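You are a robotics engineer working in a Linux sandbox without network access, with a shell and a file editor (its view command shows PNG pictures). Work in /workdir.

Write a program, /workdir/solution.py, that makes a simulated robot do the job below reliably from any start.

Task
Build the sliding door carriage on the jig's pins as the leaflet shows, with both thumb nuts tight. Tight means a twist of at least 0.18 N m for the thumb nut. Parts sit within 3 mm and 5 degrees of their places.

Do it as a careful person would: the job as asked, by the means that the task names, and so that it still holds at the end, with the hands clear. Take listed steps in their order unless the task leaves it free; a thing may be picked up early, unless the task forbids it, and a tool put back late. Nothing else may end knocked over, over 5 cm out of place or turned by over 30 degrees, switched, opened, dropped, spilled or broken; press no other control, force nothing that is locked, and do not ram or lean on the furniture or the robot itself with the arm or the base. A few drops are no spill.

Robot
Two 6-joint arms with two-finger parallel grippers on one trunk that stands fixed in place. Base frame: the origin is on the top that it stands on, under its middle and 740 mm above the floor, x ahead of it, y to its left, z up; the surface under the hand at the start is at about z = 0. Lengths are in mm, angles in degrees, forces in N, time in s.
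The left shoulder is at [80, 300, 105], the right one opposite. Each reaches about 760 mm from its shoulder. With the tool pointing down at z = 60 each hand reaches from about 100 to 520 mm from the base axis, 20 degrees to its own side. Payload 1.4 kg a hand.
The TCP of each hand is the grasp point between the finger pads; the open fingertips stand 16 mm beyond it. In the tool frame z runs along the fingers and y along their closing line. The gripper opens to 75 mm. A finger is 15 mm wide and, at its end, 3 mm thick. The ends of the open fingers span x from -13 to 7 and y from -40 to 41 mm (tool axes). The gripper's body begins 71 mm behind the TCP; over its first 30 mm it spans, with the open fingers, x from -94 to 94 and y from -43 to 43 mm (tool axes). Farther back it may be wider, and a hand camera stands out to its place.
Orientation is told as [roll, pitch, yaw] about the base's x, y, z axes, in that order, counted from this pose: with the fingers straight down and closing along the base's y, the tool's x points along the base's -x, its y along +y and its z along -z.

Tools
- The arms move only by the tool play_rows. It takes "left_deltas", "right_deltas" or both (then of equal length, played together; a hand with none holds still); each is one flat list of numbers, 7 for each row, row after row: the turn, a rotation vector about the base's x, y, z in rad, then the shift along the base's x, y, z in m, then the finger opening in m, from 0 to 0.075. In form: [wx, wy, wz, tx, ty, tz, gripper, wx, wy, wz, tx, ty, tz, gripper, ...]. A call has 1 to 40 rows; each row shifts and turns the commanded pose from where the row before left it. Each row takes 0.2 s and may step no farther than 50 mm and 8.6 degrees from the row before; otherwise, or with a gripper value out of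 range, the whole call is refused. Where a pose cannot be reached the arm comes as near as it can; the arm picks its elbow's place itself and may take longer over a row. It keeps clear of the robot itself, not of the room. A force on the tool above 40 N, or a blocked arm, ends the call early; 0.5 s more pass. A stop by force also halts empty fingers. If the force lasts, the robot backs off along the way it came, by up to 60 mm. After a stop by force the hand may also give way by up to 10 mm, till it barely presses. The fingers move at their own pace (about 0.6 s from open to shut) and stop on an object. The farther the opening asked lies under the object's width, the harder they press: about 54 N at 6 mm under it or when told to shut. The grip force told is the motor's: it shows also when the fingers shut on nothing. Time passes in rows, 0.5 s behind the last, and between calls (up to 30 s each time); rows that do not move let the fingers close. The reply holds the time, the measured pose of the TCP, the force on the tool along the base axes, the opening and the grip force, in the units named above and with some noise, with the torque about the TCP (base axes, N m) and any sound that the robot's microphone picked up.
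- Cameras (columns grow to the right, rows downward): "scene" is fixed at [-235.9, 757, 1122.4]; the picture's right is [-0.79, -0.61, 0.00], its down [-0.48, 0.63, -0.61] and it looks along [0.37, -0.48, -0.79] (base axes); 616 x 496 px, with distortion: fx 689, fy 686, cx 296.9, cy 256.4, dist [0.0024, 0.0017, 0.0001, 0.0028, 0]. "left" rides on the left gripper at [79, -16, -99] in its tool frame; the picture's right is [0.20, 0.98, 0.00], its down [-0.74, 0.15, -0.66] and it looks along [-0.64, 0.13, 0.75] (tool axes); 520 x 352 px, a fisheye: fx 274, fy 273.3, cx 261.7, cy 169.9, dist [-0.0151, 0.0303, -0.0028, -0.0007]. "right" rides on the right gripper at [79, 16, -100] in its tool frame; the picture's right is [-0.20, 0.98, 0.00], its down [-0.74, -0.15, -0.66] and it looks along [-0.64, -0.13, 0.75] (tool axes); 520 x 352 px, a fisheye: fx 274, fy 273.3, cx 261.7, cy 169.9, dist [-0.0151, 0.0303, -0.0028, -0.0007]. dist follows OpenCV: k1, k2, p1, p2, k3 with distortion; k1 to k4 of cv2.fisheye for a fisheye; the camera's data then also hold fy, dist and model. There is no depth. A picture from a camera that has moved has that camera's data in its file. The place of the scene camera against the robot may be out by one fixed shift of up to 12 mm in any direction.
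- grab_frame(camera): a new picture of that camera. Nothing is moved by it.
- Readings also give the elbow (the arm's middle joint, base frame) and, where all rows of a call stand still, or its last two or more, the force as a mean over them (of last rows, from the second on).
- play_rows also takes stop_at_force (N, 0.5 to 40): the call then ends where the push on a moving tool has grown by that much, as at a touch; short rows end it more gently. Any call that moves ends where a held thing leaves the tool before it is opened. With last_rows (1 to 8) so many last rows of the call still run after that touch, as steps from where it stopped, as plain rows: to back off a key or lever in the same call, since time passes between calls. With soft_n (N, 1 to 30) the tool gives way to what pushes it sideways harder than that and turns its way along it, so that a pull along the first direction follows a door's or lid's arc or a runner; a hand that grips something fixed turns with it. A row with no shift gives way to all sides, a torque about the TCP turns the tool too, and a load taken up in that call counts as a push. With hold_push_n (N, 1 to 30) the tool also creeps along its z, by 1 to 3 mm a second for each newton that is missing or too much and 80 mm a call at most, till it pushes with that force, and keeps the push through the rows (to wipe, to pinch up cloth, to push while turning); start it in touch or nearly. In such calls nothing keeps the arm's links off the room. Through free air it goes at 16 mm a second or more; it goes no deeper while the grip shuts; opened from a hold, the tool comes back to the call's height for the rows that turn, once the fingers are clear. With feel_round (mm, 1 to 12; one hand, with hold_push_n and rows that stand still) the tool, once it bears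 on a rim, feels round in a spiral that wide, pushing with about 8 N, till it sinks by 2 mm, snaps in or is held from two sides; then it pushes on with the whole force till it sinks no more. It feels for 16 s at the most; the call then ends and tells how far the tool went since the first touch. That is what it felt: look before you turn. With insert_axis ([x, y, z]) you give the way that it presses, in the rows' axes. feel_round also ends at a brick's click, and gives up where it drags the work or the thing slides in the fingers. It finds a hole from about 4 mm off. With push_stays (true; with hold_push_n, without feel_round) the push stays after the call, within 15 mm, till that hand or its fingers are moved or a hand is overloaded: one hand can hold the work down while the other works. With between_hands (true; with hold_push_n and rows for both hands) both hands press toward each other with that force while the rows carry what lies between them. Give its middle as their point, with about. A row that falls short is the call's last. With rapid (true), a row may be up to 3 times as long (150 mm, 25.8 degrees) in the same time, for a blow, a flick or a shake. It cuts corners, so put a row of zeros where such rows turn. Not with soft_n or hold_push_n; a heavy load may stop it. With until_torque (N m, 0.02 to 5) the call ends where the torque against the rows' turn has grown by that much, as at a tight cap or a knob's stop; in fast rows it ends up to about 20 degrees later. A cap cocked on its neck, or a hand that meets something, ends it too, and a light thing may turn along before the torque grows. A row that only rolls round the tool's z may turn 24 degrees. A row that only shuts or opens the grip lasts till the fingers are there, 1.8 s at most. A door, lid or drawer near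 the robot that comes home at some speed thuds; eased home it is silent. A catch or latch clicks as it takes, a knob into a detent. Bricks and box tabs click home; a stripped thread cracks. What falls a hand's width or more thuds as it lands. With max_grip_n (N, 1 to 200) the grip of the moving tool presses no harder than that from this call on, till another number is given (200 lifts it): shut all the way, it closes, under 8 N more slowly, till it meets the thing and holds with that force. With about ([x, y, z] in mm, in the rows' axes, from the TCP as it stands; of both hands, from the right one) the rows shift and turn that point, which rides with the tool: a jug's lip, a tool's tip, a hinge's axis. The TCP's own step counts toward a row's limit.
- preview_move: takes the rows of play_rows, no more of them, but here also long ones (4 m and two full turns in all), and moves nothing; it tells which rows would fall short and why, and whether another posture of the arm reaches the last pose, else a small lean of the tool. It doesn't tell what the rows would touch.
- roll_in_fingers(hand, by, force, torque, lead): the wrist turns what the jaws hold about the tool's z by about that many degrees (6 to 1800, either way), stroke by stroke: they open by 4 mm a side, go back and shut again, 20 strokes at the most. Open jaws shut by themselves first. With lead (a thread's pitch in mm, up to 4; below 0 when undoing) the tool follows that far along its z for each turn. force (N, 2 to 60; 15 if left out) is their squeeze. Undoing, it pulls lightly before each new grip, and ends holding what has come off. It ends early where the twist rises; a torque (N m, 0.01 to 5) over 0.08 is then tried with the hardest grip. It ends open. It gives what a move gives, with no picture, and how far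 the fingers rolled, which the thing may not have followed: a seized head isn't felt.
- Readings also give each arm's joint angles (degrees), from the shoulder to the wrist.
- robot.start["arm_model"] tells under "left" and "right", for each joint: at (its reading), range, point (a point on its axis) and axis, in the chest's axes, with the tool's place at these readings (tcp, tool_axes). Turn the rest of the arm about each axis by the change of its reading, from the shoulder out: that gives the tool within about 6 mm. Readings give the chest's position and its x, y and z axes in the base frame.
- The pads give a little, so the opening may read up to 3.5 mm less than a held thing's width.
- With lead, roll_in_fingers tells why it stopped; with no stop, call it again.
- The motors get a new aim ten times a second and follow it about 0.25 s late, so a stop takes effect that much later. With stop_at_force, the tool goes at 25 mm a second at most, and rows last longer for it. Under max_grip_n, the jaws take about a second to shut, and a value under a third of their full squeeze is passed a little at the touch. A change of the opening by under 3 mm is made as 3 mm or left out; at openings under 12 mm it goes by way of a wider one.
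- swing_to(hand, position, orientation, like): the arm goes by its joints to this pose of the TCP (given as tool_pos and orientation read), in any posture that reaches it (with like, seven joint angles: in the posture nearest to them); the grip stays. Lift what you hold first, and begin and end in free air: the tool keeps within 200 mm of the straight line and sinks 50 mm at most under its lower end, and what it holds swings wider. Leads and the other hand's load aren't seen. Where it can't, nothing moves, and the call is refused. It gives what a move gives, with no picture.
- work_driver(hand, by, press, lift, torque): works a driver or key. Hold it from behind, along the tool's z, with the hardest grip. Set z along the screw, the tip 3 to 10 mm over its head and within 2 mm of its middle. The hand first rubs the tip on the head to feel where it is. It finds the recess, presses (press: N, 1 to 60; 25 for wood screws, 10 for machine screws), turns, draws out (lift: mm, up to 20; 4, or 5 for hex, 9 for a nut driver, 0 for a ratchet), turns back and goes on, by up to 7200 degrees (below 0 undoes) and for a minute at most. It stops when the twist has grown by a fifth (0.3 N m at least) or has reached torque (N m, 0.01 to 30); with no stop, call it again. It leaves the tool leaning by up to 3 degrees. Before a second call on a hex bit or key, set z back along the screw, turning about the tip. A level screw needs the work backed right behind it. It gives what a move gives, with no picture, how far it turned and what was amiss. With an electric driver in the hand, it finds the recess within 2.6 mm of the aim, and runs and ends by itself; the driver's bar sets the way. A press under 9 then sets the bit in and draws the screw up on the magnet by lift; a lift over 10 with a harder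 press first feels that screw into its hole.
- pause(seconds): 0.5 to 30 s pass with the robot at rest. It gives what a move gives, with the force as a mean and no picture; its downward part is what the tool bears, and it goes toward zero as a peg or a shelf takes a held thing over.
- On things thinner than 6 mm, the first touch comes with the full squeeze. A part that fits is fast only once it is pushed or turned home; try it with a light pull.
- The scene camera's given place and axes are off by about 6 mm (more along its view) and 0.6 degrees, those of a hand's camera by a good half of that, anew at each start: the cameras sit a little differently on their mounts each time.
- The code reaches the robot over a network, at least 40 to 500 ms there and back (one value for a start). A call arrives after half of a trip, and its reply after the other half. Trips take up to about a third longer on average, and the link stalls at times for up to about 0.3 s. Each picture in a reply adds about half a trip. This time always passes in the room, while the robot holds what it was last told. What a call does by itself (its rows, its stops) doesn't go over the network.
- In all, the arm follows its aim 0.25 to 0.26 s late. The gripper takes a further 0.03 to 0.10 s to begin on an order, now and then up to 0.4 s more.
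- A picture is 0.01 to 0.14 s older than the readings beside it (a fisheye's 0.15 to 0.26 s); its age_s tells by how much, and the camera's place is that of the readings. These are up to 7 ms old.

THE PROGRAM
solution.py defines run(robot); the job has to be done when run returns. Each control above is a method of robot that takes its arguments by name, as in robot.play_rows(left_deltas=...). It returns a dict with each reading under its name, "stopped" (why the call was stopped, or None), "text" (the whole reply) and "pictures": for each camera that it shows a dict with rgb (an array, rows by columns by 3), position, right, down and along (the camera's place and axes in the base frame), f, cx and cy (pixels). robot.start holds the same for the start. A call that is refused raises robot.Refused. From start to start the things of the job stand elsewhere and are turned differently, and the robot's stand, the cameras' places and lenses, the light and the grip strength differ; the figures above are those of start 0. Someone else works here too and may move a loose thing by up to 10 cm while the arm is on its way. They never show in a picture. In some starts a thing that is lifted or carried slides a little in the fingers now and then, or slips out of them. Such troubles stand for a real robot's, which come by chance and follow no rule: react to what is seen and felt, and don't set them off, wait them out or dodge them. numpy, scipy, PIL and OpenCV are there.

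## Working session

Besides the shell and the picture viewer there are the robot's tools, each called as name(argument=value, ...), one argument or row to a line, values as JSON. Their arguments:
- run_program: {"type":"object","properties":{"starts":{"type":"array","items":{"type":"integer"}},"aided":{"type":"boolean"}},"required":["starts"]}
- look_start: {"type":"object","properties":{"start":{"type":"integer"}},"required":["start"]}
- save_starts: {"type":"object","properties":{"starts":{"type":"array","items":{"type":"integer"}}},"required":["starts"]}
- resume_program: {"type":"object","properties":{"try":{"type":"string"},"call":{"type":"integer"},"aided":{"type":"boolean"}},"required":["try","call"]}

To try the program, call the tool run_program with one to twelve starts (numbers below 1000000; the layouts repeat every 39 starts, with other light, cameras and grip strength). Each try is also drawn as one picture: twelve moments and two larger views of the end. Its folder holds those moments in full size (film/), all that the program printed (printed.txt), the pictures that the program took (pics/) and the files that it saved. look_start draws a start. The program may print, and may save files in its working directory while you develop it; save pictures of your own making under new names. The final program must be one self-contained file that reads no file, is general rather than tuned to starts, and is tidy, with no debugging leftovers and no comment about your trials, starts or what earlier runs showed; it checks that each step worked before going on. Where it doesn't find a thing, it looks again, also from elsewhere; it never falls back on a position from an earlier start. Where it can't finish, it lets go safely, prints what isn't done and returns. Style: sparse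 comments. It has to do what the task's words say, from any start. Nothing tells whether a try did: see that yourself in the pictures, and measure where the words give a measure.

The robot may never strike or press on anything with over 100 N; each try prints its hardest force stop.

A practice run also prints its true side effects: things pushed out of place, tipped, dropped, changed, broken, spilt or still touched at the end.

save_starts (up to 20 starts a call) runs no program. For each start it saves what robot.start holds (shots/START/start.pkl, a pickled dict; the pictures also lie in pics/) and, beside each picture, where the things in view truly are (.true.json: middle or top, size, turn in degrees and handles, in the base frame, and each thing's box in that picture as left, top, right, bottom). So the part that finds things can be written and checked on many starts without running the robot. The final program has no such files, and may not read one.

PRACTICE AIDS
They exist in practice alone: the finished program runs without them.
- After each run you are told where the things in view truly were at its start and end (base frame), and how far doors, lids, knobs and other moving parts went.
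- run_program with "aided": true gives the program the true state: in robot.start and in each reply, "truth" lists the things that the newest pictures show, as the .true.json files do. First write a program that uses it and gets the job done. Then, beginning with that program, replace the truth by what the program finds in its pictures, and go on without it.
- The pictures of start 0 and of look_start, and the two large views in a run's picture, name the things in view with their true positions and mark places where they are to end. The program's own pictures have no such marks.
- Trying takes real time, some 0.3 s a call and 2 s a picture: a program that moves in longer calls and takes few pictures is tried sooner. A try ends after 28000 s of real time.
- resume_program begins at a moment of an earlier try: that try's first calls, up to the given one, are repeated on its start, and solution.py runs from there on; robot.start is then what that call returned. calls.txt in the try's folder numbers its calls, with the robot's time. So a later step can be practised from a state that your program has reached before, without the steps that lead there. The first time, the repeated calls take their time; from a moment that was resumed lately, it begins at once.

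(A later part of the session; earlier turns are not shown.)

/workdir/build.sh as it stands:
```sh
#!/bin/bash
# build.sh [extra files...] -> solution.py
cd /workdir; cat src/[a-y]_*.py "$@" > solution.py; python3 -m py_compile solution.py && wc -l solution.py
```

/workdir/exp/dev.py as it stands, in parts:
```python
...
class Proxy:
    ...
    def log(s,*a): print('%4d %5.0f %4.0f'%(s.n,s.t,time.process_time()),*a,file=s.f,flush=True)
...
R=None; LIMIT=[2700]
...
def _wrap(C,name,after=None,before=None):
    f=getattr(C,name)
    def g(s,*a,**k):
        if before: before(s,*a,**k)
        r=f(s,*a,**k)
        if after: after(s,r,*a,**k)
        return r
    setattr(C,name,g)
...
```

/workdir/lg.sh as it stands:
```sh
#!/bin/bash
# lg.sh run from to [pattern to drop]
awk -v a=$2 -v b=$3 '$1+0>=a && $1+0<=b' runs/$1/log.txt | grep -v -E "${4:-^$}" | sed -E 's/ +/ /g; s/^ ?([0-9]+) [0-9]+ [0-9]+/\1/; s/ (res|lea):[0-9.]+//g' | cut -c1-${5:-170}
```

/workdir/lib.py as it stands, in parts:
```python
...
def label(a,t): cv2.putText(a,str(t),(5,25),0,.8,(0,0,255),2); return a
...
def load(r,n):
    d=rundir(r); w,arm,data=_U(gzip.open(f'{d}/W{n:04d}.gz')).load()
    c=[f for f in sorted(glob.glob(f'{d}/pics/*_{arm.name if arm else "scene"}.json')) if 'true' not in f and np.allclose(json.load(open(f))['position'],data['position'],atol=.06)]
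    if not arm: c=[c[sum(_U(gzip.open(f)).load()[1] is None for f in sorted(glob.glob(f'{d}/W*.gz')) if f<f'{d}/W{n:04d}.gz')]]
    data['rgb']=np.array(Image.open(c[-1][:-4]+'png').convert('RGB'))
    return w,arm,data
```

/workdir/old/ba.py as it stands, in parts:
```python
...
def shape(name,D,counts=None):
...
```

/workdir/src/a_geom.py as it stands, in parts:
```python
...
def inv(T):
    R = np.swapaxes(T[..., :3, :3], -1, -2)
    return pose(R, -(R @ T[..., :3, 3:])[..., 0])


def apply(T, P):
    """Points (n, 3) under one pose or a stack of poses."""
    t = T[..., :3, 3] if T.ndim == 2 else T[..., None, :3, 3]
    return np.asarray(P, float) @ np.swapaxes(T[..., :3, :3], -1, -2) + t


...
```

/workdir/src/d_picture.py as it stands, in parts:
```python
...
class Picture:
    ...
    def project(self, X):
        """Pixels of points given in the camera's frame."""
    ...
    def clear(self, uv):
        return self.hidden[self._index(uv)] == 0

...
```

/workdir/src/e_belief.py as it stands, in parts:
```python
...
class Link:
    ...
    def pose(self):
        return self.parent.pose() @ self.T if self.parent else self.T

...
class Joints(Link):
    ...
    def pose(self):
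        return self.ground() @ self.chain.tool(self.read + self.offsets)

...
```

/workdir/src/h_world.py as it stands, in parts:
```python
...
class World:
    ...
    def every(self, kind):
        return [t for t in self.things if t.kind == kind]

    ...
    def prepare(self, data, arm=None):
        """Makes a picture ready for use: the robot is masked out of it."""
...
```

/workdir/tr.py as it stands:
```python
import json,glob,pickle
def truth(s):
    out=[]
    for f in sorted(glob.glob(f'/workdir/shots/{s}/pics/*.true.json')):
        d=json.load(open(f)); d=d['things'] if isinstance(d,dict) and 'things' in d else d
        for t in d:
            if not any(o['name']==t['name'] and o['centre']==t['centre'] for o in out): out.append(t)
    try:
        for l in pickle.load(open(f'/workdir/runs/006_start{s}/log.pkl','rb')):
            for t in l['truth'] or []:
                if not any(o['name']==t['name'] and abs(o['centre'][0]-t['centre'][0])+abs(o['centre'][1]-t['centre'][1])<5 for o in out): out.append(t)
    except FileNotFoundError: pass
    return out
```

resume_program(
  try="031_start506",
  call=578,
)

```text
start 506: the program ran to its end; ended at 951 s after 147 calls; force stops 0; side effects: none; picture: runs/034_start506/film.png
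truly, at the start (base frame, mm): carriage frame middle [427.0, 87.0, 22.0], turned 101.0 degrees; axle bush middle [702.0, 125.0, 10.0], turned -135.0 degrees; grooved door wheel middle [761.0, -47.0, 8.0], turned -102.0 degrees; axle bush middle [212.0, -38.0, 10.0], turned -82.0 degrees; grooved door wheel middle [329.0, 87.0, 8.0], turned 21.0 degrees; anti-jump block middle [113.0, -128.0, 9.0], turned 45.0 degrees; end buffer middle [14.0, -92.0, 9.0], turned 179.0 degrees; track wiper middle [516.0, -185.0, 9.0], turned -133.0 degrees; cover bar middle [192.0, 178.0, 9.0], turned -11.0 degrees; thumb nut middle [564.0, -108.0, 8.0], turned -76.0 degrees; thumb nut middle [204.0, -229.0, 8.0], turned -109.0 degrees; leaflet middle [454.0, -364.0, 133.0], turned -177.0 degrees
truly, at the end (base frame, mm): carriage frame middle [370.0, -82.0, 40.0], turned -180.0 degrees; axle bush middle [414.0, -70.0, 36.0], turned -162.0 degrees; grooved door wheel middle [414.0, -70.0, 36.0], turned -114.0 degrees; axle bush middle [327.0, -70.0, 36.0], turned -97.0 degrees; grooved door wheel middle [327.0, -69.0, 36.0], turned -24.0 degrees; anti-jump block middle [370.0, -61.0, 35.0], turned 180.0 degrees; end buffer middle [285.0, -70.0, 35.0], turned 180.0 degrees; track wiper middle [454.0, -70.0, 35.0], turned 180.0 degrees; cover bar middle [192.0, 178.0, 9.0], turned -11.0 degrees; thumb nut middle [564.0, -108.0, 8.0], turned -76.0 degrees; thumb nut middle [204.0, -229.0, 8.0], turned -109.0 degrees; leaflet middle [454.0, -364.0, 133.0], turned -177.0 degrees
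Mishap while fitting the buffer: the right arm was stopped: out of reach
Mishap while fitting the buffer: it has not followed the finger
```

```bash
cd /workdir && ./lg.sh 034_start506 0 900 'REFUSED|STOP preview| at \[' | head -60
```

```text
578 CHECKPOINT buffer
590 plan buffer 4.89 right [ -23.1 -174.9 0. ] tilt 6 w0/75 RELAY [ -90. -147. 0.]
594 grip 75.0 -> 74.9 [0.4 0.3 0.3] 0.1
597 look r buf:0.92 
605 plan buffer 6.44 right [ -23.3 -174.4 0. ] tilt 12 w0/75 RELAY [ -90. -147. 0.]
610 look r buf:0.87 
610 DRAG 12.499008808490817 [ -44.26 -144.7 42.32] [ -89.8 -146.89 0.02]
612 descended [-0.25 0.08 -0.1 ] [ 0.46 -0.53 0.14]
613 STOP play_rows None ["right hand out of reach, approached as far as the arm can: row 3 (row 3: the arm would meet the robot's body; short by 4.0 mm and 0.0 degrees)"]
613 PRINT Mishap while fitting the buffer: the right arm was stopped: out of reach
614 plan buffer 7.70 right [ -23.3 -174.4 0. ] tilt 6 w0/75 RELAY [ -90. -147. 0.]
619 look r buf:0.94 
619 plan buffer 7.71 right [ -23.1 -174.3 0. ] tilt 6 w0/75 RELAY [ -90. -147. 0.]
624 look r buf:0.93 
624 DRAG 6.250040308276349 [ -45.26 -142.57 38.31] [ -89.58 -146.79 0.04]
626 descended [-0.2 0.05 -0.03] [-0.14 0.13 0.09]
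632 look r buf:0.00 
632 forget buffer [ -90. -147. 0.] 1
632 plant buffer [ -16. -167. 0.] 176 
632 PRINT Mishap while fitting the buffer: it has not followed the finger
635 plan buffer 1.33 right [ -16.2 -167.3 0. ] tilt 0 w34/50 RELAY [150. -96. 0.]
640 look r buf:0.97 
642 plan buffer 1.29 right [ -16.3 -166.1 0. ] tilt 0 w34/50 RELAY [176. -96. 0.]
647 look r buf:0.94 
652 descended [0.22 0.17 0.04] [ 0.4 -0. -1.16]
653 grip 26.0 -> 33.3 [ 0.8 -0.8 0. ] 55.1
657 look r buf:0.94 held [-0.35 -0.36 0.15 -0.24 -0.07 -0.57]
660 home
666 homed -0.9
667 grip 50.3 -> 50.2 [-0.3 -0.3 0.2] 0.0
668 PUT buffer [176.15 -96. 0. ] tilt 0.0 yaw 90.0
668 plan buffer 0.37 left [176.2 -96. 0. ] tilt 8 w34/50 seat [77. 0. 8.]
675 look l jig:0.87 fra:0.88 blo:0.91 buf:0.97 whe:0.81 whe:0.75 nut:0.81 
675 plan buffer 0.22 left [173. -96.6 0. ] tilt 8 w34/50 seat [77. 0. 8.]
680 look l jig:0.83 fra:0.86 buf:0.94 whe:0.86 nut:0.79 
683 descended [-0.26 -0.23 -0.09] [ 0.44 -0.43 0.05]
684 grip 26.0 -> 33.3 [-0.3 -0.3 0.5] 54.2
688 look l jig:0.82 fra:0.85 blo:0.90 buf:0.90 whe:0.87 whe:0.72 nut:0.88 held [ 0.22 -2.05 -0.31 -0.28 -0.03 -0.08]
693 look l jig:0.88 blo:0.90 wip:0.92 buf:0.77 whe:0.87 held [ 0.26 -2. -0.39 -0.28 -0.04 -0.06]
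698 descended [-0.26 0.3 -0. ] [ 0.09 -0.43 -1.26]
701 look l jig:0.82 blo:0.91 wip:0.82 buf:0.82 whe:0.71 whe:0.89 held [ 0.27 -2.11 -0.42 -0.32 -0.04 -0.04]
701 insert buffer 12
713 descended [-0.27 0.1 0.16] [ 0.51 -0.7 -0.09]
714 home
718 homed 0.1
719 grip 50.3 -> 50.2 [-0.1 0.6 0.3] 0.0
723 look l jig:0.86 fra:0.83 bar:0.92 blo:0.91 wip:0.92 buf:0.93 whe:0.85 whe:0.79 nut:0.68 
723 PUT buffer [77.25 0.12 8.32] tilt 0.2 yaw -0.4
725 END pics 28
```

```bash
cd /workdir && ./build.sh exp/dev.py && awk 'length>120' src/*.py
```

```text
2218 solution.py
```

run_program(
  starts=[1001,1002,1003,1004,1005,1006,1007,1013],
)

```text
start 1001: the program ran to its end; ended at 1323 s after 970 calls; force stops 0; side effects: none; picture: runs/035_start1001/film.png
truly, at the start (base frame, mm): carriage frame middle [191.0, 419.0, 22.0], turned -11.0 degrees; axle bush middle [425.0, 22.0, 10.0], turned -53.0 degrees; grooved door wheel middle [98.0, 84.0, 8.0], turned -172.0 degrees; axle bush middle [352.0, -177.0, 10.0], turned -43.0 degrees; grooved door wheel middle [189.0, 26.0, 8.0], turned 154.0 degrees; anti-jump block middle [377.0, -351.0, 9.0], turned 160.0 degrees; end buffer middle [444.0, -179.0, 9.0], turned -131.0 degrees; track wiper middle [483.0, 316.0, 9.0], turned 61.0 degrees; cover bar middle [252.0, -272.0, 19.0], turned -170.0 degrees; thumb nut middle [293.0, 126.0, 8.0], turned 92.0 degrees; thumb nut middle [476.0, -433.0, 8.0], turned -168.0 degrees; leaflet middle [617.0, 51.0, 133.0], turned -95.0 degrees; taped screw carton middle [700.0, 510.0, 30.0], turned -84.0 degrees
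truly, at the end (base frame, mm): carriage frame middle [332.0, -29.0, 40.0], turned -90.0 degrees; grooved door wheel middle [321.0, 14.0, 36.0], turned -158.0 degrees; grooved door wheel middle [320.0, -72.0, 36.0], turned 122.0 degrees; anti-jump block middle [311.0, -29.0, 35.0], turned -91.0 degrees; end buffer middle [319.0, -115.0, 35.0], turned -91.0 degrees; track wiper middle [321.0, 54.0, 35.0], turned -91.0 degrees; cover bar middle [320.0, -30.0, 53.0], turned -90.0 degrees; thumb nut middle [320.0, 14.0, 58.0], turned 24.0 degrees; thumb nut middle [320.0, -72.0, 58.0], turned -151.0 degrees

start 1002: the program ran to its end; ended at 1539 s after 998 calls; force stops 0; side effects: none; picture: runs/035_start1002/film.png
truly, at the start (base frame, mm): carriage frame middle [296.0, 492.0, 28.0], turned 90.0 degrees; axle bush middle [229.0, 207.0, 10.0], turned -105.0 degrees; grooved door wheel middle [449.0, 323.0, 8.0], turned 2.0 degrees; axle bush middle [488.0, 27.0, 10.0], turned -100.0 degrees; grooved door wheel middle [458.0, -145.0, 8.0], turned 64.0 degrees; anti-jump block middle [292.0, 17.0, 9.0], turned 20.0 degrees; end buffer middle [344.0, -384.0, 9.0], turned -62.0 degrees; track wiper middle [160.0, 296.0, 9.0], turned -122.0 degrees; cover bar middle [219.0, -378.0, 9.0], turned 118.0 degrees; thumb nut middle [471.0, 492.0, 8.0], turned -133.0 degrees; thumb nut middle [492.0, -322.0, 8.0], turned -150.0 degrees; leaflet middle [664.0, 129.0, 133.0], turned -102.0 degrees
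truly, at the end (base frame, mm): carriage frame middle [382.0, 70.0, 40.0], turned -90.0 degrees; grooved door wheel middle [370.0, 114.0, 36.0], turned -44.0 degrees; grooved door wheel middle [369.0, 28.0, 36.0], turned 78.0 degrees; anti-jump block middle [361.0, 71.0, 35.0], turned -91.0 degrees; end buffer middle [370.0, -15.0, 35.0], turned -91.0 degrees; track wiper middle [370.0, 154.0, 35.0], turned -90.0 degrees; cover bar middle [370.0, 71.0, 53.0], turned 89.0 degrees; thumb nut middle [370.0, 114.0, 58.0], turned 99.0 degrees; thumb nut middle [370.0, 28.0, 58.0], turned -33.0 degrees

start 1003: the program ran to its end; ended at 1328 s after 1012 calls; force stops 0; side effects: none; picture: runs/035_start1003/film.png
truly, at the start (base frame, mm): carriage frame middle [474.0, 574.0, 22.0], turned -29.0 degrees; axle bush middle [237.0, 293.0, 10.0], turned -72.0 degrees; grooved door wheel middle [469.0, 227.0, 8.0], turned 4.0 degrees; axle bush middle [482.0, 8.0, 10.0], turned -56.0 degrees; grooved door wheel middle [202.0, -41.0, 8.0], turned -1.0 degrees; anti-jump block middle [288.0, 117.0, 9.0], turned -144.0 degrees; end buffer middle [415.0, -81.0, 9.0], turned 123.0 degrees; track wiper middle [377.0, 317.0, 9.0], turned -20.0 degrees; cover bar middle [121.0, -129.0, 9.0], turned -166.0 degrees; thumb nut middle [242.0, 372.0, 8.0], turned -138.0 degrees; thumb nut middle [202.0, 31.0, 8.0], turned 23.0 degrees; leaflet middle [671.0, 195.0, 133.0], turned -87.0 degrees
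truly, at the end (base frame, mm): carriage frame middle [382.0, 171.0, 40.0], turned -90.0 degrees; grooved door wheel middle [370.0, 214.0, 36.0], turned -14.0 degrees; grooved door wheel middle [369.0, 128.0, 36.0], turned 14.0 degrees; anti-jump block middle [361.0, 171.0, 35.0], turned -90.0 degrees; end buffer middle [369.0, 85.0, 35.0], turned -91.0 degrees; track wiper middle [370.0, 254.0, 35.0], turned -90.0 degrees; cover bar middle [370.0, 171.0, 53.0], turned -91.0 degrees; thumb nut middle [370.0, 214.0, 58.0], turned 147.0 degrees; thumb nut middle [370.0, 128.0, 58.0], turned 25.0 degrees

start 1004: the program ran to its end; ended at 1258 s after 962 calls; force stops 0; side effects: none; picture: runs/035_start1004/film.png
truly, at the start (base frame, mm): carriage frame middle [109.0, 485.0, 22.0], turned 36.0 degrees; axle bush middle [248.0, 315.0, 10.0], turned -62.0 degrees; grooved door wheel middle [458.0, 486.0, 8.0], turned -8.0 degrees; axle bush middle [296.0, 276.0, 10.0], turned -29.0 degrees; grooved door wheel middle [358.0, -8.0, 8.0], turned 95.0 degrees; anti-jump block middle [339.0, -155.0, 9.0], turned -37.0 degrees; end buffer middle [447.0, -53.0, 9.0], turned -74.0 degrees; track wiper middle [380.0, 364.0, 9.0], turned -178.0 degrees; cover bar middle [178.0, 103.0, 9.0], turned -178.0 degrees; thumb nut middle [539.0, 463.0, 8.0], turned -21.0 degrees; thumb nut middle [192.0, 189.0, 8.0], turned -8.0 degrees; leaflet middle [653.0, 193.0, 133.0], turned -92.0 degrees
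truly, at the end (base frame, mm): carriage frame middle [382.0, 171.0, 40.0], turned -90.0 degrees; grooved door wheel middle [370.0, 214.0, 36.0], turned -68.0 degrees; grooved door wheel middle [369.0, 128.0, 36.0], turned 64.0 degrees; anti-jump block middle [361.0, 171.0, 35.0], turned -91.0 degrees; end buffer middle [369.0, 85.0, 35.0], turned -92.0 degrees; track wiper middle [370.0, 254.0, 35.0], turned -91.0 degrees; cover bar middle [370.0, 170.0, 53.0], turned 89.0 degrees; thumb nut middle [370.0, 214.0, 58.0], turned -127.0 degrees; thumb nut middle [370.0, 128.0, 58.0], turned -10.0 degrees

start 1005: the program ran to its end; ended at 1437 s after 1041 calls; force stops 0; side effects: none; picture: runs/035_start1005/film.png
truly, at the start (base frame, mm): carriage frame middle [240.0, 362.0, 27.0], turned 13.0 degrees; axle bush middle [196.0, -18.0, 10.0], turned 4.0 degrees; grooved door wheel middle [349.0, 137.0, 8.0], turned 93.0 degrees; axle bush middle [456.0, -124.0, 10.0], turned 159.0 degrees; grooved door wheel middle [406.0, -223.0, 8.0], turned -94.0 degrees; anti-jump block middle [344.0, -361.0, 9.0], turned -31.0 degrees; end buffer middle [529.0, -326.0, 9.0], turned 74.0 degrees; track wiper middle [411.0, 257.0, 9.0], turned 89.0 degrees; cover bar middle [293.0, -136.0, 9.0], turned 115.0 degrees; thumb nut middle [163.0, 67.0, 8.0], turned 129.0 degrees; thumb nut middle [503.0, 41.0, 8.0], turned -97.0 degrees; leaflet middle [646.0, 27.0, 133.0], turned -88.0 degrees; taped screw carton middle [750.0, 510.0, 30.0], turned -84.0 degrees
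truly, at the end (base frame, mm): carriage frame middle [382.0, -30.0, 40.0], turned -90.0 degrees; grooved door wheel middle [370.0, 14.0, 36.0], turned 16.0 degrees; grooved door wheel middle [369.0, -73.0, 36.0], turned -79.0 degrees; anti-jump block middle [361.0, -30.0, 35.0], turned -91.0 degrees; end buffer middle [369.0, -116.0, 35.0], turned -91.0 degrees; track wiper middle [371.0, 53.0, 35.0], turned -90.0 degrees; cover bar middle [370.0, -30.0, 53.0], turned 89.0 degrees; thumb nut middle [370.0, -73.0, 58.0], turned 56.0 degrees; thumb nut middle [370.0, 13.0, 58.0], turned 49.0 degrees

start 1006: the program ran to its end; ended at 1473 s after 1042 calls; force stops 0; side effects: none; picture: runs/035_start1006/film.png
truly, at the start (base frame, mm): carriage frame middle [179.0, 45.0, 22.0], turned -147.0 degrees; axle bush middle [477.0, 420.0, 10.0], turned -73.0 degrees; grooved door wheel middle [324.0, 521.0, 8.0], turned -109.0 degrees; axle bush middle [430.0, -90.0, 10.0], turned 149.0 degrees; grooved door wheel middle [495.0, -201.0, 8.0], turned -87.0 degrees; anti-jump block middle [332.0, -201.0, 9.0], turned -16.0 degrees; end buffer middle [353.0, -115.0, 9.0], turned 42.0 degrees; track wiper middle [264.0, 214.0, 9.0], turned -160.0 degrees; cover bar middle [311.0, -352.0, 9.0], turned 80.0 degrees; thumb nut middle [442.0, 297.0, 8.0], turned -153.0 degrees; thumb nut middle [197.0, -193.0, 8.0], turned 34.0 degrees; leaflet middle [642.0, 132.0, 133.0], turned -87.0 degrees
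truly, at the end (base frame, mm): carriage frame middle [382.0, 71.0, 40.0], turned -90.0 degrees; grooved door wheel middle [370.0, 114.0, 36.0], turned 178.0 degrees; grooved door wheel middle [370.0, 27.0, 36.0], turned -55.0 degrees; anti-jump block middle [361.0, 71.0, 35.0], turned -90.0 degrees; end buffer middle [370.0, -15.0, 35.0], turned -90.0 degrees; track wiper middle [370.0, 154.0, 35.0], turned -90.0 degrees; cover bar middle [370.0, 71.0, 53.0], turned -90.0 degrees; thumb nut middle [370.0, 114.0, 58.0], turned 133.0 degrees; thumb nut middle [370.0, 28.0, 58.0], turned 153.0 degrees
Mishap while fitting the bar: the right arm was stopped: stopped in row 4 (right hand): the held thing left the tool; the commanded pose is now the measured one

start 1007: the program ran to its end; ended at 1547 s after 1039 calls; force stops 0; side effects: none; picture: runs/035_start1007/film.png
truly, at the start (base frame, mm): carriage frame middle [318.0, 406.0, 30.0], turned -125.0 degrees; axle bush middle [294.0, 165.0, 10.0], turned -165.0 degrees; grooved door wheel middle [160.0, 116.0, 8.0], turned -36.0 degrees; axle bush middle [197.0, 36.0, 10.0], turned -112.0 degrees; grooved door wheel middle [285.0, -51.0, 8.0], turned -57.0 degrees; anti-jump block middle [375.0, -148.0, 9.0], turned 32.0 degrees; end buffer middle [350.0, -230.0, 9.0], turned -83.0 degrees; track wiper middle [581.0, 391.0, 9.0], turned 171.0 degrees; cover bar middle [214.0, -230.0, 10.0], turned -14.0 degrees; thumb nut middle [208.0, 219.0, 8.0], turned 17.0 degrees; thumb nut middle [453.0, -334.0, 8.0], turned 119.0 degrees; leaflet middle [600.0, 96.0, 133.0], turned -95.0 degrees; taped screw carton middle [750.0, 560.0, 30.0], turned -84.0 degrees
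truly, at the end (base frame, mm): carriage frame middle [382.0, 21.0, 40.0], turned -90.0 degrees; grooved door wheel middle [369.0, -22.0, 36.0], turned -37.0 degrees; grooved door wheel middle [370.0, 65.0, 36.0], turned -89.0 degrees; anti-jump block middle [361.0, 21.0, 35.0], turned -90.0 degrees; end buffer middle [369.0, -65.0, 35.0], turned -91.0 degrees; track wiper middle [370.0, 104.0, 35.0], turned -89.0 degrees; cover bar middle [370.0, 21.0, 53.0], turned -91.0 degrees; thumb nut middle [370.0, 64.0, 58.0], turned -72.0 degrees; thumb nut middle [370.0, -22.0, 58.0], turned 165.0 degrees

start 1013: the program ran to its end; ended at 1691 s after 1252 calls; force stops 0; side effects: none; picture: runs/035_start1013/film.png
truly, at the start (base frame, mm): carriage frame middle [427.0, 87.0, 22.0], turned 101.0 degrees; axle bush middle [702.0, 125.0, 10.0], turned -135.0 degrees; grooved door wheel middle [761.0, -47.0, 8.0], turned -102.0 degrees; axle bush middle [212.0, -38.0, 10.0], turned -82.0 degrees; grooved door wheel middle [329.0, 87.0, 8.0], turned 21.0 degrees; anti-jump block middle [113.0, -128.0, 9.0], turned 45.0 degrees; end buffer middle [14.0, -92.0, 9.0], turned 179.0 degrees; track wiper middle [516.0, -185.0, 9.0], turned -133.0 degrees; cover bar middle [192.0, 178.0, 9.0], turned -11.0 degrees; thumb nut middle [564.0, -108.0, 8.0], turned -76.0 degrees; thumb nut middle [204.0, -229.0, 8.0], turned -109.0 degrees; leaflet middle [454.0, -364.0, 133.0], turned -177.0 degrees
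truly, at the end (base frame, mm): carriage frame middle [370.0, -82.0, 40.0], turned 180.0 degrees; grooved door wheel middle [413.0, -70.0, 36.0], turned -117.0 degrees; grooved door wheel middle [327.0, -70.0, 36.0], turned -24.0 degrees; anti-jump block middle [370.0, -61.0, 35.0], turned 180.0 degrees; end buffer middle [285.0, -69.0, 35.0], turned 179.0 degrees; track wiper middle [453.0, -71.0, 35.0], turned 180.0 degrees; cover bar middle [370.0, -70.0, 53.0], turned 0.0 degrees; thumb nut middle [413.0, -70.0, 58.0], turned -87.0 degrees; thumb nut middle [327.0, -70.0, 58.0], turned -153.0 degrees; leaflet middle [454.0, -364.0, 133.0], turned -177.0 degrees
```

```bash
cd /workdir && for d in runs/035_*; do echo "$d: $(grep -E 'torque|TIGHT' $d/log.txt | sed -E 's/.*torque \[ *[-0-9.]+ +[-0-9.]+ +([-0-9.]+) *\].*/\1/; s/.*TIGHT.*/|/' | tr '\n' ' ') refused $(grep -c REFUSED $d/log.txt) drags $(grep -c DRAGGED $d/log.txt) $(grep -h SOUND $d/log.txt | cut -c24-90 | sort | uniq -c)"; done
```

```text
runs/035_start1001: 0.22 0.18 0.35 | 0.2 0.24 0.36 | 0.36 |  refused 0 drags 0 
runs/035_start1002: 0.21 0.3 0.4 | 0.18 0.17 0.38 | 0.42 |  refused 0 drags 0 
runs/035_start1003: 0.17 0.44 | 0.24 0.24 0.27 0.32 0.41 | 0.3 0.4 |  refused 0 drags 0 
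runs/035_start1004: 0.17 0.39 | 0.18 0.29 0.39 | 0.29 0.33 0.43 |  refused 0 drags 0 
runs/035_start1005: 0.2 0.19 0.21 0.35 | 0.19 0.31 0.32 0.46 | 0.34 |  refused 0 drags 0 
runs/035_start1006: 0.23 0.28 0.4 | 0.17 0.28 0.5 | 0.41 |  refused 0 drags 0 
runs/035_start1007: 0.2 0.28 0.38 | 0.27 0.37 | 0.41 |  refused 0 drags 0 
runs/035_start1013: 0.2 0.27 0.23 0.37 | 0.18 0.23 0.39 | 0.37 |  refused 10 drags 5 
```

```bash
cd /workdir && cat >> exp/dev.py <<'EOF'
TQ=[]
_wrap(Arm,'move',lambda a,r,p:a.opening==20 and not a.held and a.width>20 and TQ.append(a.torque[2]))
_wrap(Job,'tighten',lambda w,r,n:(len(TQ)>20 and R.log('FREERUN',np.percentile(TQ[:-10],[10,50,90,100])),TQ.clear()))
EOF
./build.sh exp/dev.py
```

```text
2221 solution.py
```

run_program(
  starts=[2028,2030,2033,2036,2039,2042,2045,2048],
)

```text
start 2028: the program ran to its end; ended at 1580 s after 1038 calls; force stops 0; side effects: none; picture: runs/036_start2028/film.png
truly, at the start (base frame, mm): carriage frame middle [237.0, 432.0, 28.0], turned -28.0 degrees; axle bush middle [640.0, 270.0, 10.0], turned 88.0 degrees; grooved door wheel middle [364.0, 190.0, 8.0], turned -152.0 degrees; axle bush middle [487.0, -113.0, 10.0], turned -156.0 degrees; grooved door wheel middle [471.0, 38.0, 8.0], turned 27.0 degrees; anti-jump block middle [556.0, -276.0, 9.0], turned 83.0 degrees; end buffer middle [384.0, -340.0, 9.0], turned 161.0 degrees; track wiper middle [404.0, 260.0, 9.0], turned -68.0 degrees; cover bar middle [344.0, -182.0, 9.0], turned 138.0 degrees; thumb nut middle [499.0, 364.0, 8.0], turned 12.0 degrees; thumb nut middle [340.0, -439.0, 8.0], turned -144.0 degrees; leaflet middle [621.0, 17.0, 133.0], turned -90.0 degrees; taped screw carton middle [750.0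, 560.0, 30.0], turned -84.0 degrees
truly, at the end (base frame, mm): carriage frame middle [382.0, 20.0, 40.0], turned -90.0 degrees; grooved door wheel middle [370.0, 63.0, 36.0], turned -168.0 degrees; grooved door wheel middle [369.0, -23.0, 36.0], turned -34.0 degrees; anti-jump block middle [361.0, 20.0, 35.0], turned -90.0 degrees; end buffer middle [369.0, -65.0, 35.0], turned -90.0 degrees; track wiper middle [371.0, 104.0, 35.0], turned -90.0 degrees; cover bar middle [370.0, 20.0, 53.0], turned -91.0 degrees; thumb nut middle [370.0, 63.0, 58.0], turned -78.0 degrees; thumb nut middle [370.0, -23.0, 58.0], turned -22.0 degrees

start 2030: the program ran to its end; ended at 1245 s after 943 calls; force stops 0; side effects: none; picture: runs/036_start2030/film.png
truly, at the start (base frame, mm): carriage frame middle [161.0, 649.0, 22.0], turned 115.0 degrees; axle bush middle [176.0, 278.0, 10.0], turned -34.0 degrees; grooved door wheel middle [574.0, 505.0, 8.0], turned -53.0 degrees; axle bush middle [437.0, 118.0, 10.0], turned -69.0 degrees; grooved door wheel middle [482.0, 248.0, 8.0], turned 83.0 degrees; anti-jump block middle [360.0, 31.0, 9.0], turned -95.0 degrees; end buffer middle [456.0, -38.0, 9.0], turned -89.0 degrees; track wiper middle [270.0, 369.0, 9.0], turned 85.0 degrees; cover bar middle [153.0, 2.0, 9.0], turned -150.0 degrees; thumb nut middle [461.0, 376.0, 8.0], turned 170.0 degrees; thumb nut middle [291.0, 190.0, 8.0], turned 0.0 degrees; leaflet middle [663.0, 187.0, 133.0], turned -78.0 degrees
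truly, at the end (base frame, mm): carriage frame middle [382.0, 271.0, 40.0], turned -90.0 degrees; grooved door wheel middle [371.0, 313.0, 36.0], turned -40.0 degrees; grooved door wheel middle [370.0, 227.0, 36.0], turned 68.0 degrees; anti-jump block middle [361.0, 271.0, 35.0], turned -91.0 degrees; end buffer middle [369.0, 185.0, 35.0], turned -91.0 degrees; track wiper middle [371.0, 354.0, 35.0], turned -90.0 degrees; cover bar middle [371.0, 270.0, 53.0], turned -91.0 degrees; thumb nut middle [370.0, 314.0, 58.0], turned 126.0 degrees; thumb nut middle [370.0, 228.0, 58.0], turned -60.0 degrees

start 2033: the program ran to its end; ended at 1516 s after 1157 calls; force stops 0; side effects: none; picture: runs/036_start2033/film.png
truly, at the start (base frame, mm): carriage frame middle [319.0, 405.0, 22.0], turned -176.0 degrees; axle bush middle [283.0, 21.0, 10.0], turned -72.0 degrees; grooved door wheel middle [493.0, 232.0, 8.0], turned 54.0 degrees; axle bush middle [218.0, -70.0, 10.0], turned -105.0 degrees; grooved door wheel middle [352.0, -401.0, 8.0], turned 177.0 degrees; anti-jump block middle [338.0, -213.0, 9.0], turned -115.0 degrees; end buffer middle [541.0, -346.0, 9.0], turned -75.0 degrees; track wiper middle [433.0, 135.0, 9.0], turned 64.0 degrees; cover bar middle [157.0, -187.0, 9.0], turned 173.0 degrees; thumb nut middle [295.0, 154.0, 8.0], turned 39.0 degrees; thumb nut middle [476.0, -76.0, 8.0], turned 17.0 degrees; leaflet middle [660.0, -31.0, 133.0], turned -90.0 degrees; taped screw carton middle [750.0, 510.0, 30.0], turned -84.0 degrees
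truly, at the end (base frame, mm): carriage frame middle [382.0, -30.0, 40.0], turned -90.0 degrees; grooved door wheel middle [370.0, 14.0, 36.0], turned -36.0 degrees; grooved door wheel middle [369.0, -72.0, 36.0], turned -138.0 degrees; anti-jump block middle [361.0, -29.0, 35.0], turned -91.0 degrees; end buffer middle [369.0, -115.0, 35.0], turned -91.0 degrees; track wiper middle [371.0, 54.0, 35.0], turned -90.0 degrees; cover bar middle [370.0, -30.0, 53.0], turned -91.0 degrees; thumb nut middle [370.0, 14.0, 58.0], turned -59.0 degrees; thumb nut middle [370.0, -72.0, 58.0], turned 95.0 degrees
Mishap while fitting the bar: the right arm was stopped: stopped in row 7 (right hand): the held thing left the tool; the commanded pose is now the measured one
Mishap while fitting the bar: the right arm was stopped: stopped in row 10 (right hand): the held thing left the tool; the commanded pose is now the measured one
Mishap while fitting the bar: it cannot be set down as it is held

start 2036: the program ran to its end; ended at 1742 s after 1050 calls; force stops 0; side effects: none; picture: runs/036_start2036/film.png
truly, at the start (base frame, mm): carriage frame middle [117.0, 110.0, 22.0], turned -11.0 degrees; axle bush middle [210.0, 243.0, 10.0], turned -88.0 degrees; grooved door wheel middle [312.0, 397.0, 8.0], turned 159.0 degrees; axle bush middle [321.0, -195.0, 10.0], turned 8.0 degrees; grooved door wheel middle [292.0, -83.0, 8.0], turned 47.0 degrees; anti-jump block middle [385.0, -190.0, 9.0], turned -29.0 degrees; end buffer middle [498.0, -303.0, 9.0], turned 109.0 degrees; track wiper middle [395.0, 307.0, 9.0], turned 162.0 degrees; cover bar middle [264.0, -248.0, 9.0], turned 91.0 degrees; thumb nut middle [410.0, 450.0, 8.0],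 turned -159.0 degrees; thumb nut middle [396.0, -106.0, 8.0], turned -121.0 degrees; leaflet middle [563.0, -18.0, 133.0], turned -95.0 degrees; taped screw carton middle [650.0, 610.0, 30.0], turned -84.0 degrees
truly, at the end (base frame, mm): carriage frame middle [282.0, 70.0, 40.0], turned -90.0 degrees; grooved door wheel middle [270.0, 114.0, 36.0], turned 101.0 degrees; grooved door wheel middle [269.0, 28.0, 36.0], turned 76.0 degrees; anti-jump block middle [261.0, 71.0, 35.0], turned -90.0 degrees; end buffer middle [269.0, -15.0, 35.0], turned -90.0 degrees; track wiper middle [271.0, 154.0, 35.0], turned -91.0 degrees; cover bar middle [270.0, 70.0, 53.0], turned 89.0 degrees; thumb nut middle [270.0, 113.0, 58.0], turned 94.0 degrees; thumb nut middle [270.0, 27.0, 58.0], turned -136.0 degrees
Mishap while fitting the bush: the left arm was stopped: stopped in row 5 (left hand): the held thing left the tool; the commanded pose is now the measured one
Mishap while fitting the wiper: the grip missed
Mishap while fitting the wiper: the left arm was stopped: stopped in row 18 (left hand): the held thing left the tool; the commanded pose is now the measured one

start 2039: the program ran to its end; ended at 1478 s after 1010 calls; force stops 0; side effects: none; picture: runs/036_start2039/film.png
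truly, at the start (base frame, mm): carriage frame middle [183.0, 127.0, 22.0], turned -125.0 degrees; axle bush middle [217.0, 374.0, 10.0], turned 41.0 degrees; grooved door wheel middle [542.0, 317.0, 8.0], turned 6.0 degrees; axle bush middle [351.0, -84.0, 10.0], turned 21.0 degrees; grooved door wheel middle [430.0, -257.0, 8.0], turned -100.0 degrees; anti-jump block middle [567.0, -329.0, 9.0], turned -80.0 degrees; end buffer middle [350.0, -386.0, 9.0], turned 149.0 degrees; track wiper middle [312.0, 256.0, 9.0], turned 58.0 degrees; cover bar middle [128.0, -153.0, 9.0], turned -56.0 degrees; thumb nut middle [382.0, 513.0, 8.0], turned 12.0 degrees; thumb nut middle [251.0, -91.0, 8.0], turned 126.0 degrees; leaflet middle [660.0, 16.0, 133.0], turned -85.0 degrees
truly, at the end (base frame, mm): carriage frame middle [382.0, 71.0, 40.0], turned -90.0 degrees; grooved door wheel middle [369.0, 28.0, 36.0], turned -39.0 degrees; grooved door wheel middle [371.0, 114.0, 36.0], turned -55.0 degrees; anti-jump block middle [361.0, 71.0, 35.0], turned -90.0 degrees; end buffer middle [369.0, -15.0, 35.0], turned -90.0 degrees; track wiper middle [371.0, 154.0, 35.0], turned -91.0 degrees; cover bar middle [370.0, 71.0, 53.0], turned -90.0 degrees; thumb nut middle [370.0, 114.0, 58.0], turned -94.0 degrees; thumb nut middle [370.0, 28.0, 58.0], turned 78.0 degrees

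start 2042: the program ran to its end; ended at 1296 s after 933 calls; force stops 0; side effects: none; picture: runs/036_start2042/film.png
truly, at the start (base frame, mm): carriage frame middle [188.0, 104.0, 22.0], turned 158.0 degrees; axle bush middle [158.0, -130.0, 10.0], turned -64.0 degrees; grooved door wheel middle [266.0, 387.0, 8.0], turned 25.0 degrees; axle bush middle [185.0, -483.0, 10.0], turned -32.0 degrees; grooved door wheel middle [383.0, -544.0, 8.0], turned -111.0 degrees; anti-jump block middle [256.0, -238.0, 9.0], turned -34.0 degrees; end buffer middle [243.0, -72.0, 9.0], turned -161.0 degrees; track wiper middle [433.0, 184.0, 9.0], turned 100.0 degrees; cover bar middle [415.0, -347.0, 9.0], turned 163.0 degrees; thumb nut middle [433.0, 66.0, 8.0], turned -28.0 degrees; thumb nut middle [328.0, -465.0, 8.0], turned -55.0 degrees; leaflet middle [607.0, -44.0, 133.0], turned -90.0 degrees; taped screw carton middle [700.0, 460.0, 30.0], turned -84.0 degrees
truly, at the end (base frame, mm): carriage frame middle [332.0, -80.0, 40.0], turned -90.0 degrees; grooved door wheel middle [320.0, -36.0, 36.0], turned -48.0 degrees; grooved door wheel middle [320.0, -123.0, 36.0], turned -50.0 degrees; anti-jump block middle [311.0, -79.0, 35.0], turned -91.0 degrees; end buffer middle [320.0, -165.0, 35.0], turned -90.0 degrees; track wiper middle [321.0, 4.0, 35.0], turned -91.0 degrees; cover bar middle [321.0, -79.0, 53.0], turned -91.0 degrees; thumb nut middle [320.0, -36.0, 58.0], turned -157.0 degrees; thumb nut middle [320.0, -122.0, 58.0], turned -28.0 degrees

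start 2045: the program ran to its end; ended at 1377 s after 1029 calls; force stops 0; side effects: none; picture: runs/036_start2045/film.png
truly, at the start (base frame, mm): carriage frame middle [187.0, 446.0, 28.0], turned -4.0 degrees; axle bush middle [404.0, 312.0, 10.0], turned -140.0 degrees; grooved door wheel middle [483.0, 207.0, 8.0], turned -2.0 degrees; axle bush middle [458.0, 31.0, 10.0], turned -66.0 degrees; grooved door wheel middle [463.0, -261.0, 8.0], turned 116.0 degrees; anti-jump block middle [435.0, -73.0, 9.0], turned -21.0 degrees; end buffer middle [230.0, 128.0, 9.0], turned 39.0 degrees; track wiper middle [463.0, 546.0, 9.0], turned -103.0 degrees; cover bar middle [260.0, -103.0, 16.0], turned 72.0 degrees; thumb nut middle [242.0, 616.0, 8.0], turned -21.0 degrees; thumb nut middle [336.0, -207.0, 8.0], turned -172.0 degrees; leaflet middle [674.0, 153.0, 133.0], turned -85.0 degrees
truly, at the end (base frame, mm): carriage frame middle [382.0, 170.0, 40.0], turned -90.0 degrees; grooved door wheel middle [369.0, 127.0, 36.0], turned -18.0 degrees; grooved door wheel middle [371.0, 214.0, 36.0], turned -171.0 degrees; anti-jump block middle [361.0, 171.0, 35.0], turned -91.0 degrees; end buffer middle [369.0, 85.0, 35.0], turned -90.0 degrees; track wiper middle [371.0, 254.0, 35.0], turned -91.0 degrees; cover bar middle [370.0, 171.0, 53.0], turned 89.0 degrees; thumb nut middle [370.0, 127.0, 58.0], turned -123.0 degrees; thumb nut middle [370.0, 213.0, 58.0], turned -129.0 degrees

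start 2048: the program ran to its end; ended at 1476 s after 1024 calls; force stops 0; side effects: none; picture: runs/036_start2048/film.png
truly, at the start (base frame, mm): carriage frame middle [291.0, 318.0, 32.0], turned -119.0 degrees; axle bush middle [409.0, 378.0, 10.0], turned -124.0 degrees; grooved door wheel middle [278.0, 4.0, 8.0], turned 62.0 degrees; axle bush middle [287.0, -177.0, 10.0], turned 34.0 degrees; grooved door wheel middle [446.0, -256.0, 8.0], turned -135.0 degrees; anti-jump block middle [454.0, -415.0, 9.0], turned -173.0 degrees; end buffer middle [467.0, -161.0, 9.0], turned -73.0 degrees; track wiper middle [427.0, 195.0, 9.0], turned 161.0 degrees; cover bar middle [603.0, -361.0, 9.0], turned 103.0 degrees; thumb nut middle [464.0, 295.0, 8.0], turned -172.0 degrees; leaflet middle [630.0, 59.0, 133.0], turned -84.0 degrees; taped screw carton middle [750.0, 510.0, 30.0], turned -84.0 degrees
truly, at the end (base frame, mm): carriage frame middle [382.0, -30.0, 40.0], turned -90.0 degrees; axle bush middle [370.0, 12.0, 36.0], turned 179.0 degrees; grooved door wheel middle [370.0, 12.0, 36.0], turned 31.0 degrees; axle bush middle [369.0, -73.0, 36.0], turned -10.0 degrees; grooved door wheel middle [370.0, -72.0, 36.0], turned -45.0 degrees; anti-jump block middle [360.0, -30.0, 35.0], turned -90.0 degrees; end buffer middle [369.0, -115.0, 35.0], turned -90.0 degrees; track wiper middle [370.0, 53.0, 35.0], turned -90.0 degrees; cover bar middle [369.0, -30.0, 54.0], turned 90.0 degrees; thumb nut middle [464.0, 295.0, 8.0], turned -172.0 degrees; thumb nut middle [194.0, -140.0, 8.0], turned -91.0 degrees
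Mishap while fitting the nut: the right arm was stopped: stopped in row 10 (right hand): the held thing left the tool; the commanded pose is now the measured one
Mishap while fitting the nut: it does not come into plain view
Mishap while fitting the nut: it does not come into plain view
Mishap while fitting the nut: it does not come into plain view
Mishap while fitting the nut: it does not come into plain view
Mishap while fitting the nut: it does not come into plain view
Mishap while fitting the nut: it does not come into plain view
Mishap while fitting the nut: it does not come into plain view
Mishap while fitting the nut: it does not come into plain view
Mishap while fitting the nut: it does not come into plain view
Mishap while fitting the nut: it does not come into plain view
Mishap while fitting the nut: it does not come into plain view
Stopped (too many mishaps). Not done: fitting the nut, tightening the nuts.
```

```bash
cd /workdir && for d in runs/036_*; do echo "$d: $(grep -E 'torque|TIGHT|FREERUN' $d/log.txt | sed -E 's/.*torque \[ *[-0-9.]+ +[-0-9.]+ +([-0-9.]+) *\].*/\1/; s/.*TIGHT.*/|/; s/.*FREERUN//' | tr '\n' ' ') refused $(grep -c REFUSED $d/log.txt) drags $(grep -c DRAGGED $d/log.txt) $(grep -h SOUND $d/log.txt | cut -c24-90 | sort | uniq -c)"; done
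```

```text
runs/036_start2028: 0.16 0.23 0.35 |  [0.   0.03 0.06 0.1 ] 0.23 0.29 0.39 |  [0.   0.03 0.05 0.08] 0.19 0.47 |  refused 0 drags 0 
runs/036_start2030: 0.22 0.25 0.36 |  [-0.01  0.03  0.06  0.08] 0.18 0.27 0.36 |  [0.   0.04 0.06 0.1 ] 0.41 |  refused 0 drags 0 
runs/036_start2033: 0.23 0.37 |  [-0.01  0.03  0.07  0.1 ] 0.16 0.38 |  [0.   0.04 0.06 0.11] 0.4 |  refused 0 drags 0 
runs/036_start2036: 0.25 0.4 |  [-0.01  0.03  0.06  0.1 ] 0.17 0.31 0.39 |  [-0.01  0.03  0.07  0.09] 0.4 |  refused 0 drags 0 
runs/036_start2039: 0.16 0.24 0.3 0.48 |  [-0.01  0.03  0.06  0.07] 0.2 0.2 0.32 0.39 |  [-0.01  0.03  0.06  0.09] 0.25 0.42 |  refused 0 drags 0 
runs/036_start2042: 0.19 0.2 0.33 0.49 |  [0.   0.03 0.05 0.09] 0.16 0.22 0.39 |  [0.   0.03 0.06 0.09] 0.16 0.42 |  refused 0 drags 0 
runs/036_start2045: 0.19 0.21 0.34 |  [0.   0.04 0.07 0.09] 0.25 0.3 0.41 |  [-0.01  0.03  0.07  0.09] 0.35 |  refused 0 drags 0 
runs/036_start2048:  refused 0 drags 0 
```

```bash
cd /workdir && grep -n CHECKPOINT runs/036_start2048/log.txt | tail -1; n=$(grep CHECKPOINT runs/036_start2048/log.txt | tail -1 | awk '{print $1}'); ./lg.sh 036_start2048 $n 2000 | head -70; grep -E "plant|forget" runs/036_start2048/log.txt | grep nut | head
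```

```text
354: 542   680   49 CHECKPOINT nut
542 look r jig:0.84 bar:0.73 blo:0.59 wip:0.86 buf:0.76 
542 PUT bar [-0.15 -0.06 26.64] tilt 0.7 yaw -179.8
542 CHECKPOINT nut
542 plan nut 0.17 right [ 245.6 -133.6 0. ] tilt 0 w28/44 seat [43. 0. 38.]
546 look r bar:0.82 blo:0.57 whe:0.85 nut:0.46 nut:0.80 
546 plan nut 0.13 right [ 245.6 -133.6 0. ] tilt 0 w28/44 seat [43. 0. 38.]
550 look r nut:0.41 nut:0.89 
554 descended [ 0.01 -0.19 0.15] [-0.51 -0.22 -0.58]
555 grip 20.0 -> 26.2 [1.4 0.9 0.6] 52.0
556 STOP play_rows stopped in row 10 (right hand): the held thing left the tool; the commanded pose is now the measured one []
556 PRINT Mishap while fitting the nut: the right arm was stopped: stopped in row 10 (right hand): the held thing left the tool; the commanded pose is now the measured on
556 forget nut [ 246. -135. 78.] 0
557 plant nut [ 202. -153. 0.] 0 ?
557 look s jig:0.88 bar:0.74 buf:0.61 whe:0.57 nut:0.72 
562 look r wip:0.57 nut:0.74 
564 plan nut 0.17 right [ 202.6 -151.4 -0. ] tilt 0 w28/44 seat [43. 0. 38.]
567 grip 44.0 -> 43.5 [ 0. -0.3 0.3] 0.0
570 look r blo:0.65 nut:0.45 
570 any nut [ 203. -151. -0.] 1.64 up [ 0.01 0.01 -1. ]
570 forget nut [ 203. -151. -0.] 0
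570 FALLEN nut [ 204. -150. 16.] up [ 0.02 0.02 -1. ] 0.6854809125878721
570 plan nut 2.15 right [ 204. -150.4 16.4] tilt 40 w28/44 RELAY [229. -95. 16.]
575 look r jig:0.85 fra:0.69 bar:0.83 blo:0.73 wip:0.82 buf:0.69 whe:0.87 nut:0.64 
575 any nut [ 204. -150. 17.] 1.73 up [-0. -0. 1.]
575 forget nut [ 204. -150. 17.] 0
575 FALLEN nut [ 203. -150. -1.] up [-0.01 0. 1. ] 0.8140324572735297
575 plan nut 0.20 right [ 203.2 -150.2 -0.6] tilt 0 w28/44 seat [43. 0. 38.]
580 look r buf:0.00 nut:0.63 
580 any nut [ 203. -150. -1.] 1.64 up [ 0.01 0.01 -1. ]
580 forget nut [ 203. -150. -1.] 0
580 FALLEN nut [ 204. -150. 16.] up [ 0.02 0.02 -1. ] 0.6881673494893533
580 plan nut 2.15 right [ 203.9 -149.9 16.5] tilt 40 w28/44 RELAY [281. 15. 16.]
585 look r jig:0.83 fra:0.77 bar:0.84 blo:0.68 wip:0.84 buf:0.88 whe:0.88 nut:0.64 
585 any nut [ 204. -150. 17.] 1.78 up [-0.01 -0. 1. ]
585 forget nut [ 204. -150. 17.] 0
585 FALLEN nut [ 203. -150. -1.] up [-0.01 -0. 1. ] 0.8677402932483367
585 plan nut 0.21 right [ 203.3 -150. -0.7] tilt 0 w28/44 seat [43. 0. 38.]
590 look r buf:0.00 nut:0.59 
590 any nut [ 203. -150. -1.] 1.66 up [ 0.01 0.01 -1. ]
590 forget nut [ 203. -150. -1.] 0
590 FALLEN nut [ 204. -150. 16.] up [ 0.02 0.01 -1. ] 0.7008475706900731
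590 plan nut 2.16 right [ 204. -149.7 16.4] tilt 40 w28/44 RELAY [150. 97. 16.]
595 look r jig:0.82 fra:0.75 bar:0.83 blo:0.64 wip:0.84 buf:0.83 whe:0.89 nut:0.70 
595 any nut [ 204. -150. 17.] 1.74 up [-0. 0. 1.]
595 forget nut [ 204. -150. 17.] 0
595 FALLEN nut [ 203. -150. -1.] up [-0.01 0. 1. ] 0.8329428743074755
595 plan nut 0.20 right [ 203.3 -150. -0.6] tilt 0 w28/44 seat [43. 0. 38.]
600 look r buf:0.00 nut:0.67 
600 any nut [ 203. -150. -1.] 1.64 up [ 0.01 0.01 -1. ]
600 forget nut [ 203. -150. -1.] 0
600 FALLEN nut [ 204. -150. 17.] up [ 0.01 0.01 -1. ] 0.7071432816684514
600 plan nut 2.15 right [ 203.9 -149.5 16.6] tilt 40 w28/44 RELAY [150. 70. 16.]
605 look r jig:0.82 fra:0.75 bar:0.83 blo:0.69 wip:0.83 buf:0.79 whe:0.87 nut:0.72 
605 any nut [ 204. -150. 17.] 1.78 up [-0.01 0. 1. ]
605 forget nut [ 204. -150. 17.] 0
605 FALLEN nut [ 203. -150. -1.] up [-0.01 0. 1. ] 0.8568930260610677
605 forget nut [ 203. -150. 17.] 0
605 PRINT Mishap while fitting the nut: it does not come into plain view
606 plan nut 0.20 right [ 203.4 -149.8 -0.7] tilt 0 w28/44 seat [43. 0. 38.]
611 look r buf:0.00 nut:0.60 
611 any nut [ 203. -150. -1.] 1.65 up [ 0.01 0.01 -1. ]
611 forget nut [ 203. -150. -1.] 0
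611 FALLEN nut [ 204. -150. 16.] up [ 0.02 0.02 -1. ] 0.7096686935933982
611 plan nut 2.14 right [ 203.9 -149.6 16.4] tilt 40 w28/44 RELAY [150. 97. 16.]
616 look r jig:0.82 fra:0.77 bar:0.83 blo:0.76 wip:0.83 buf:0.69 whe:0.88 nut:0.68 
616 any nut [ 204. -150. 17.] 1.78 up [-0.01 0. 1. ]
616 forget nut [ 204. -150. 17.] 0
616 FALLEN nut [ 203. -150. -1.] up [-0.01 0. 1. ] 0.8609416134448552
616 plan nut 0.20 right [ 203.5 -149.8 -0.6] tilt 0 w28/44 seat [43. 0. 38.]
621 look r buf:0.00 nut:0.64 
   0     0    7   plant nut [484. 272.   0.] -0 ?
  12    30   11   plant nut [ 251. -135.   -0.] 0 
 556   698   51   forget nut [ 246. -135.   78.] 0
 557   698   52   plant nut [ 202. -153.    0.] 0 ?
 570   708   54   forget nut [ 203. -151.   -0.] 0
 575   718   58   forget nut [ 204. -150.   17.] 0
 580   726   60   forget nut [ 203. -150.   -1.] 0
 585   735   64   forget nut [ 204. -150.   17.] 0
 590   742   66   forget nut [ 203. -150.   -1.] 0
 595   752   71   forget nut [ 204. -150.   17.] 0
```

```bash
cd /workdir && export OMP_NUM_THREADS=1 OPENBLAS_NUM_THREADS=1 && sed -n 283,300p src/h_world.py; cat > t51.py <<'EOF'
from lib import *
out=[]
for n in (546,550,570,575,580,585):
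    w,arm,data=load('036_start2048',n)
    p=w.prepare(data,arm)
    t=min(w.every('nut'),key=lambda t:t.pose()[1,3])
    u,v=p.project(apply(inv(p.camera.pose())@t.pose(),t.shape.centre)).astype(int)
    a=data['rgb'][max(v-35,0):v+35,max(u-35,0):u+35,::-1]
    a=(255*(a/255.)**0.5).astype(np.uint8)
    out.append(label(cv2.rotate(cv2.resize(a,(420,420),interpolation=cv2.INTER_CUBIC),cv2.ROTATE_180),n))
cv2.imwrite('v/m.png',np.vstack([np.hstack(out[:3]),np.hstack(out[3:])]))
EOF
python3 t51.py
```

```text
    def rated_fit(self, picture, kind, T, S, skip):
        sight = self.sight(picture, SHAPES[kind], T, skip)
        T, _, support = sight.fit(T, S + Sight.FLOOR)
        whole = ramp(sight.share(T), 0.1, 0.5 if kind == "jig" else 0.75)
        return (support + sight.colouring(T, T)) * (0.5 + 0.5 * whole), T

    def either_way(self, picture, kind, T, skip=None):
        """Rating and pose of the better fit of a thing at about T, as it is or turned round."""
        middle = shift(*next(iter(SHAPES[kind].patches.values())).mean(0)[:2])
        turns = middle @ turn(EZ, [0] if kind in ROUND + ("bar",) else [0, np.pi]) @ inv(middle)
        return max((self.rated_fit(picture, kind, T, np.diag(lying(kind, 4)), skip) for T in T @ turns),
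                   key=lambda f: f[0])

    def hunt(self, picture, kind):
        """Looks for a fallen part in any attitude, on the table or on top of other things."""
        shape, eye, places = SHAPES[kind], picture.camera.pose()[:3, 3], []
        for level in (10,) if kind in TIPPED else (0, 20, 45):
```

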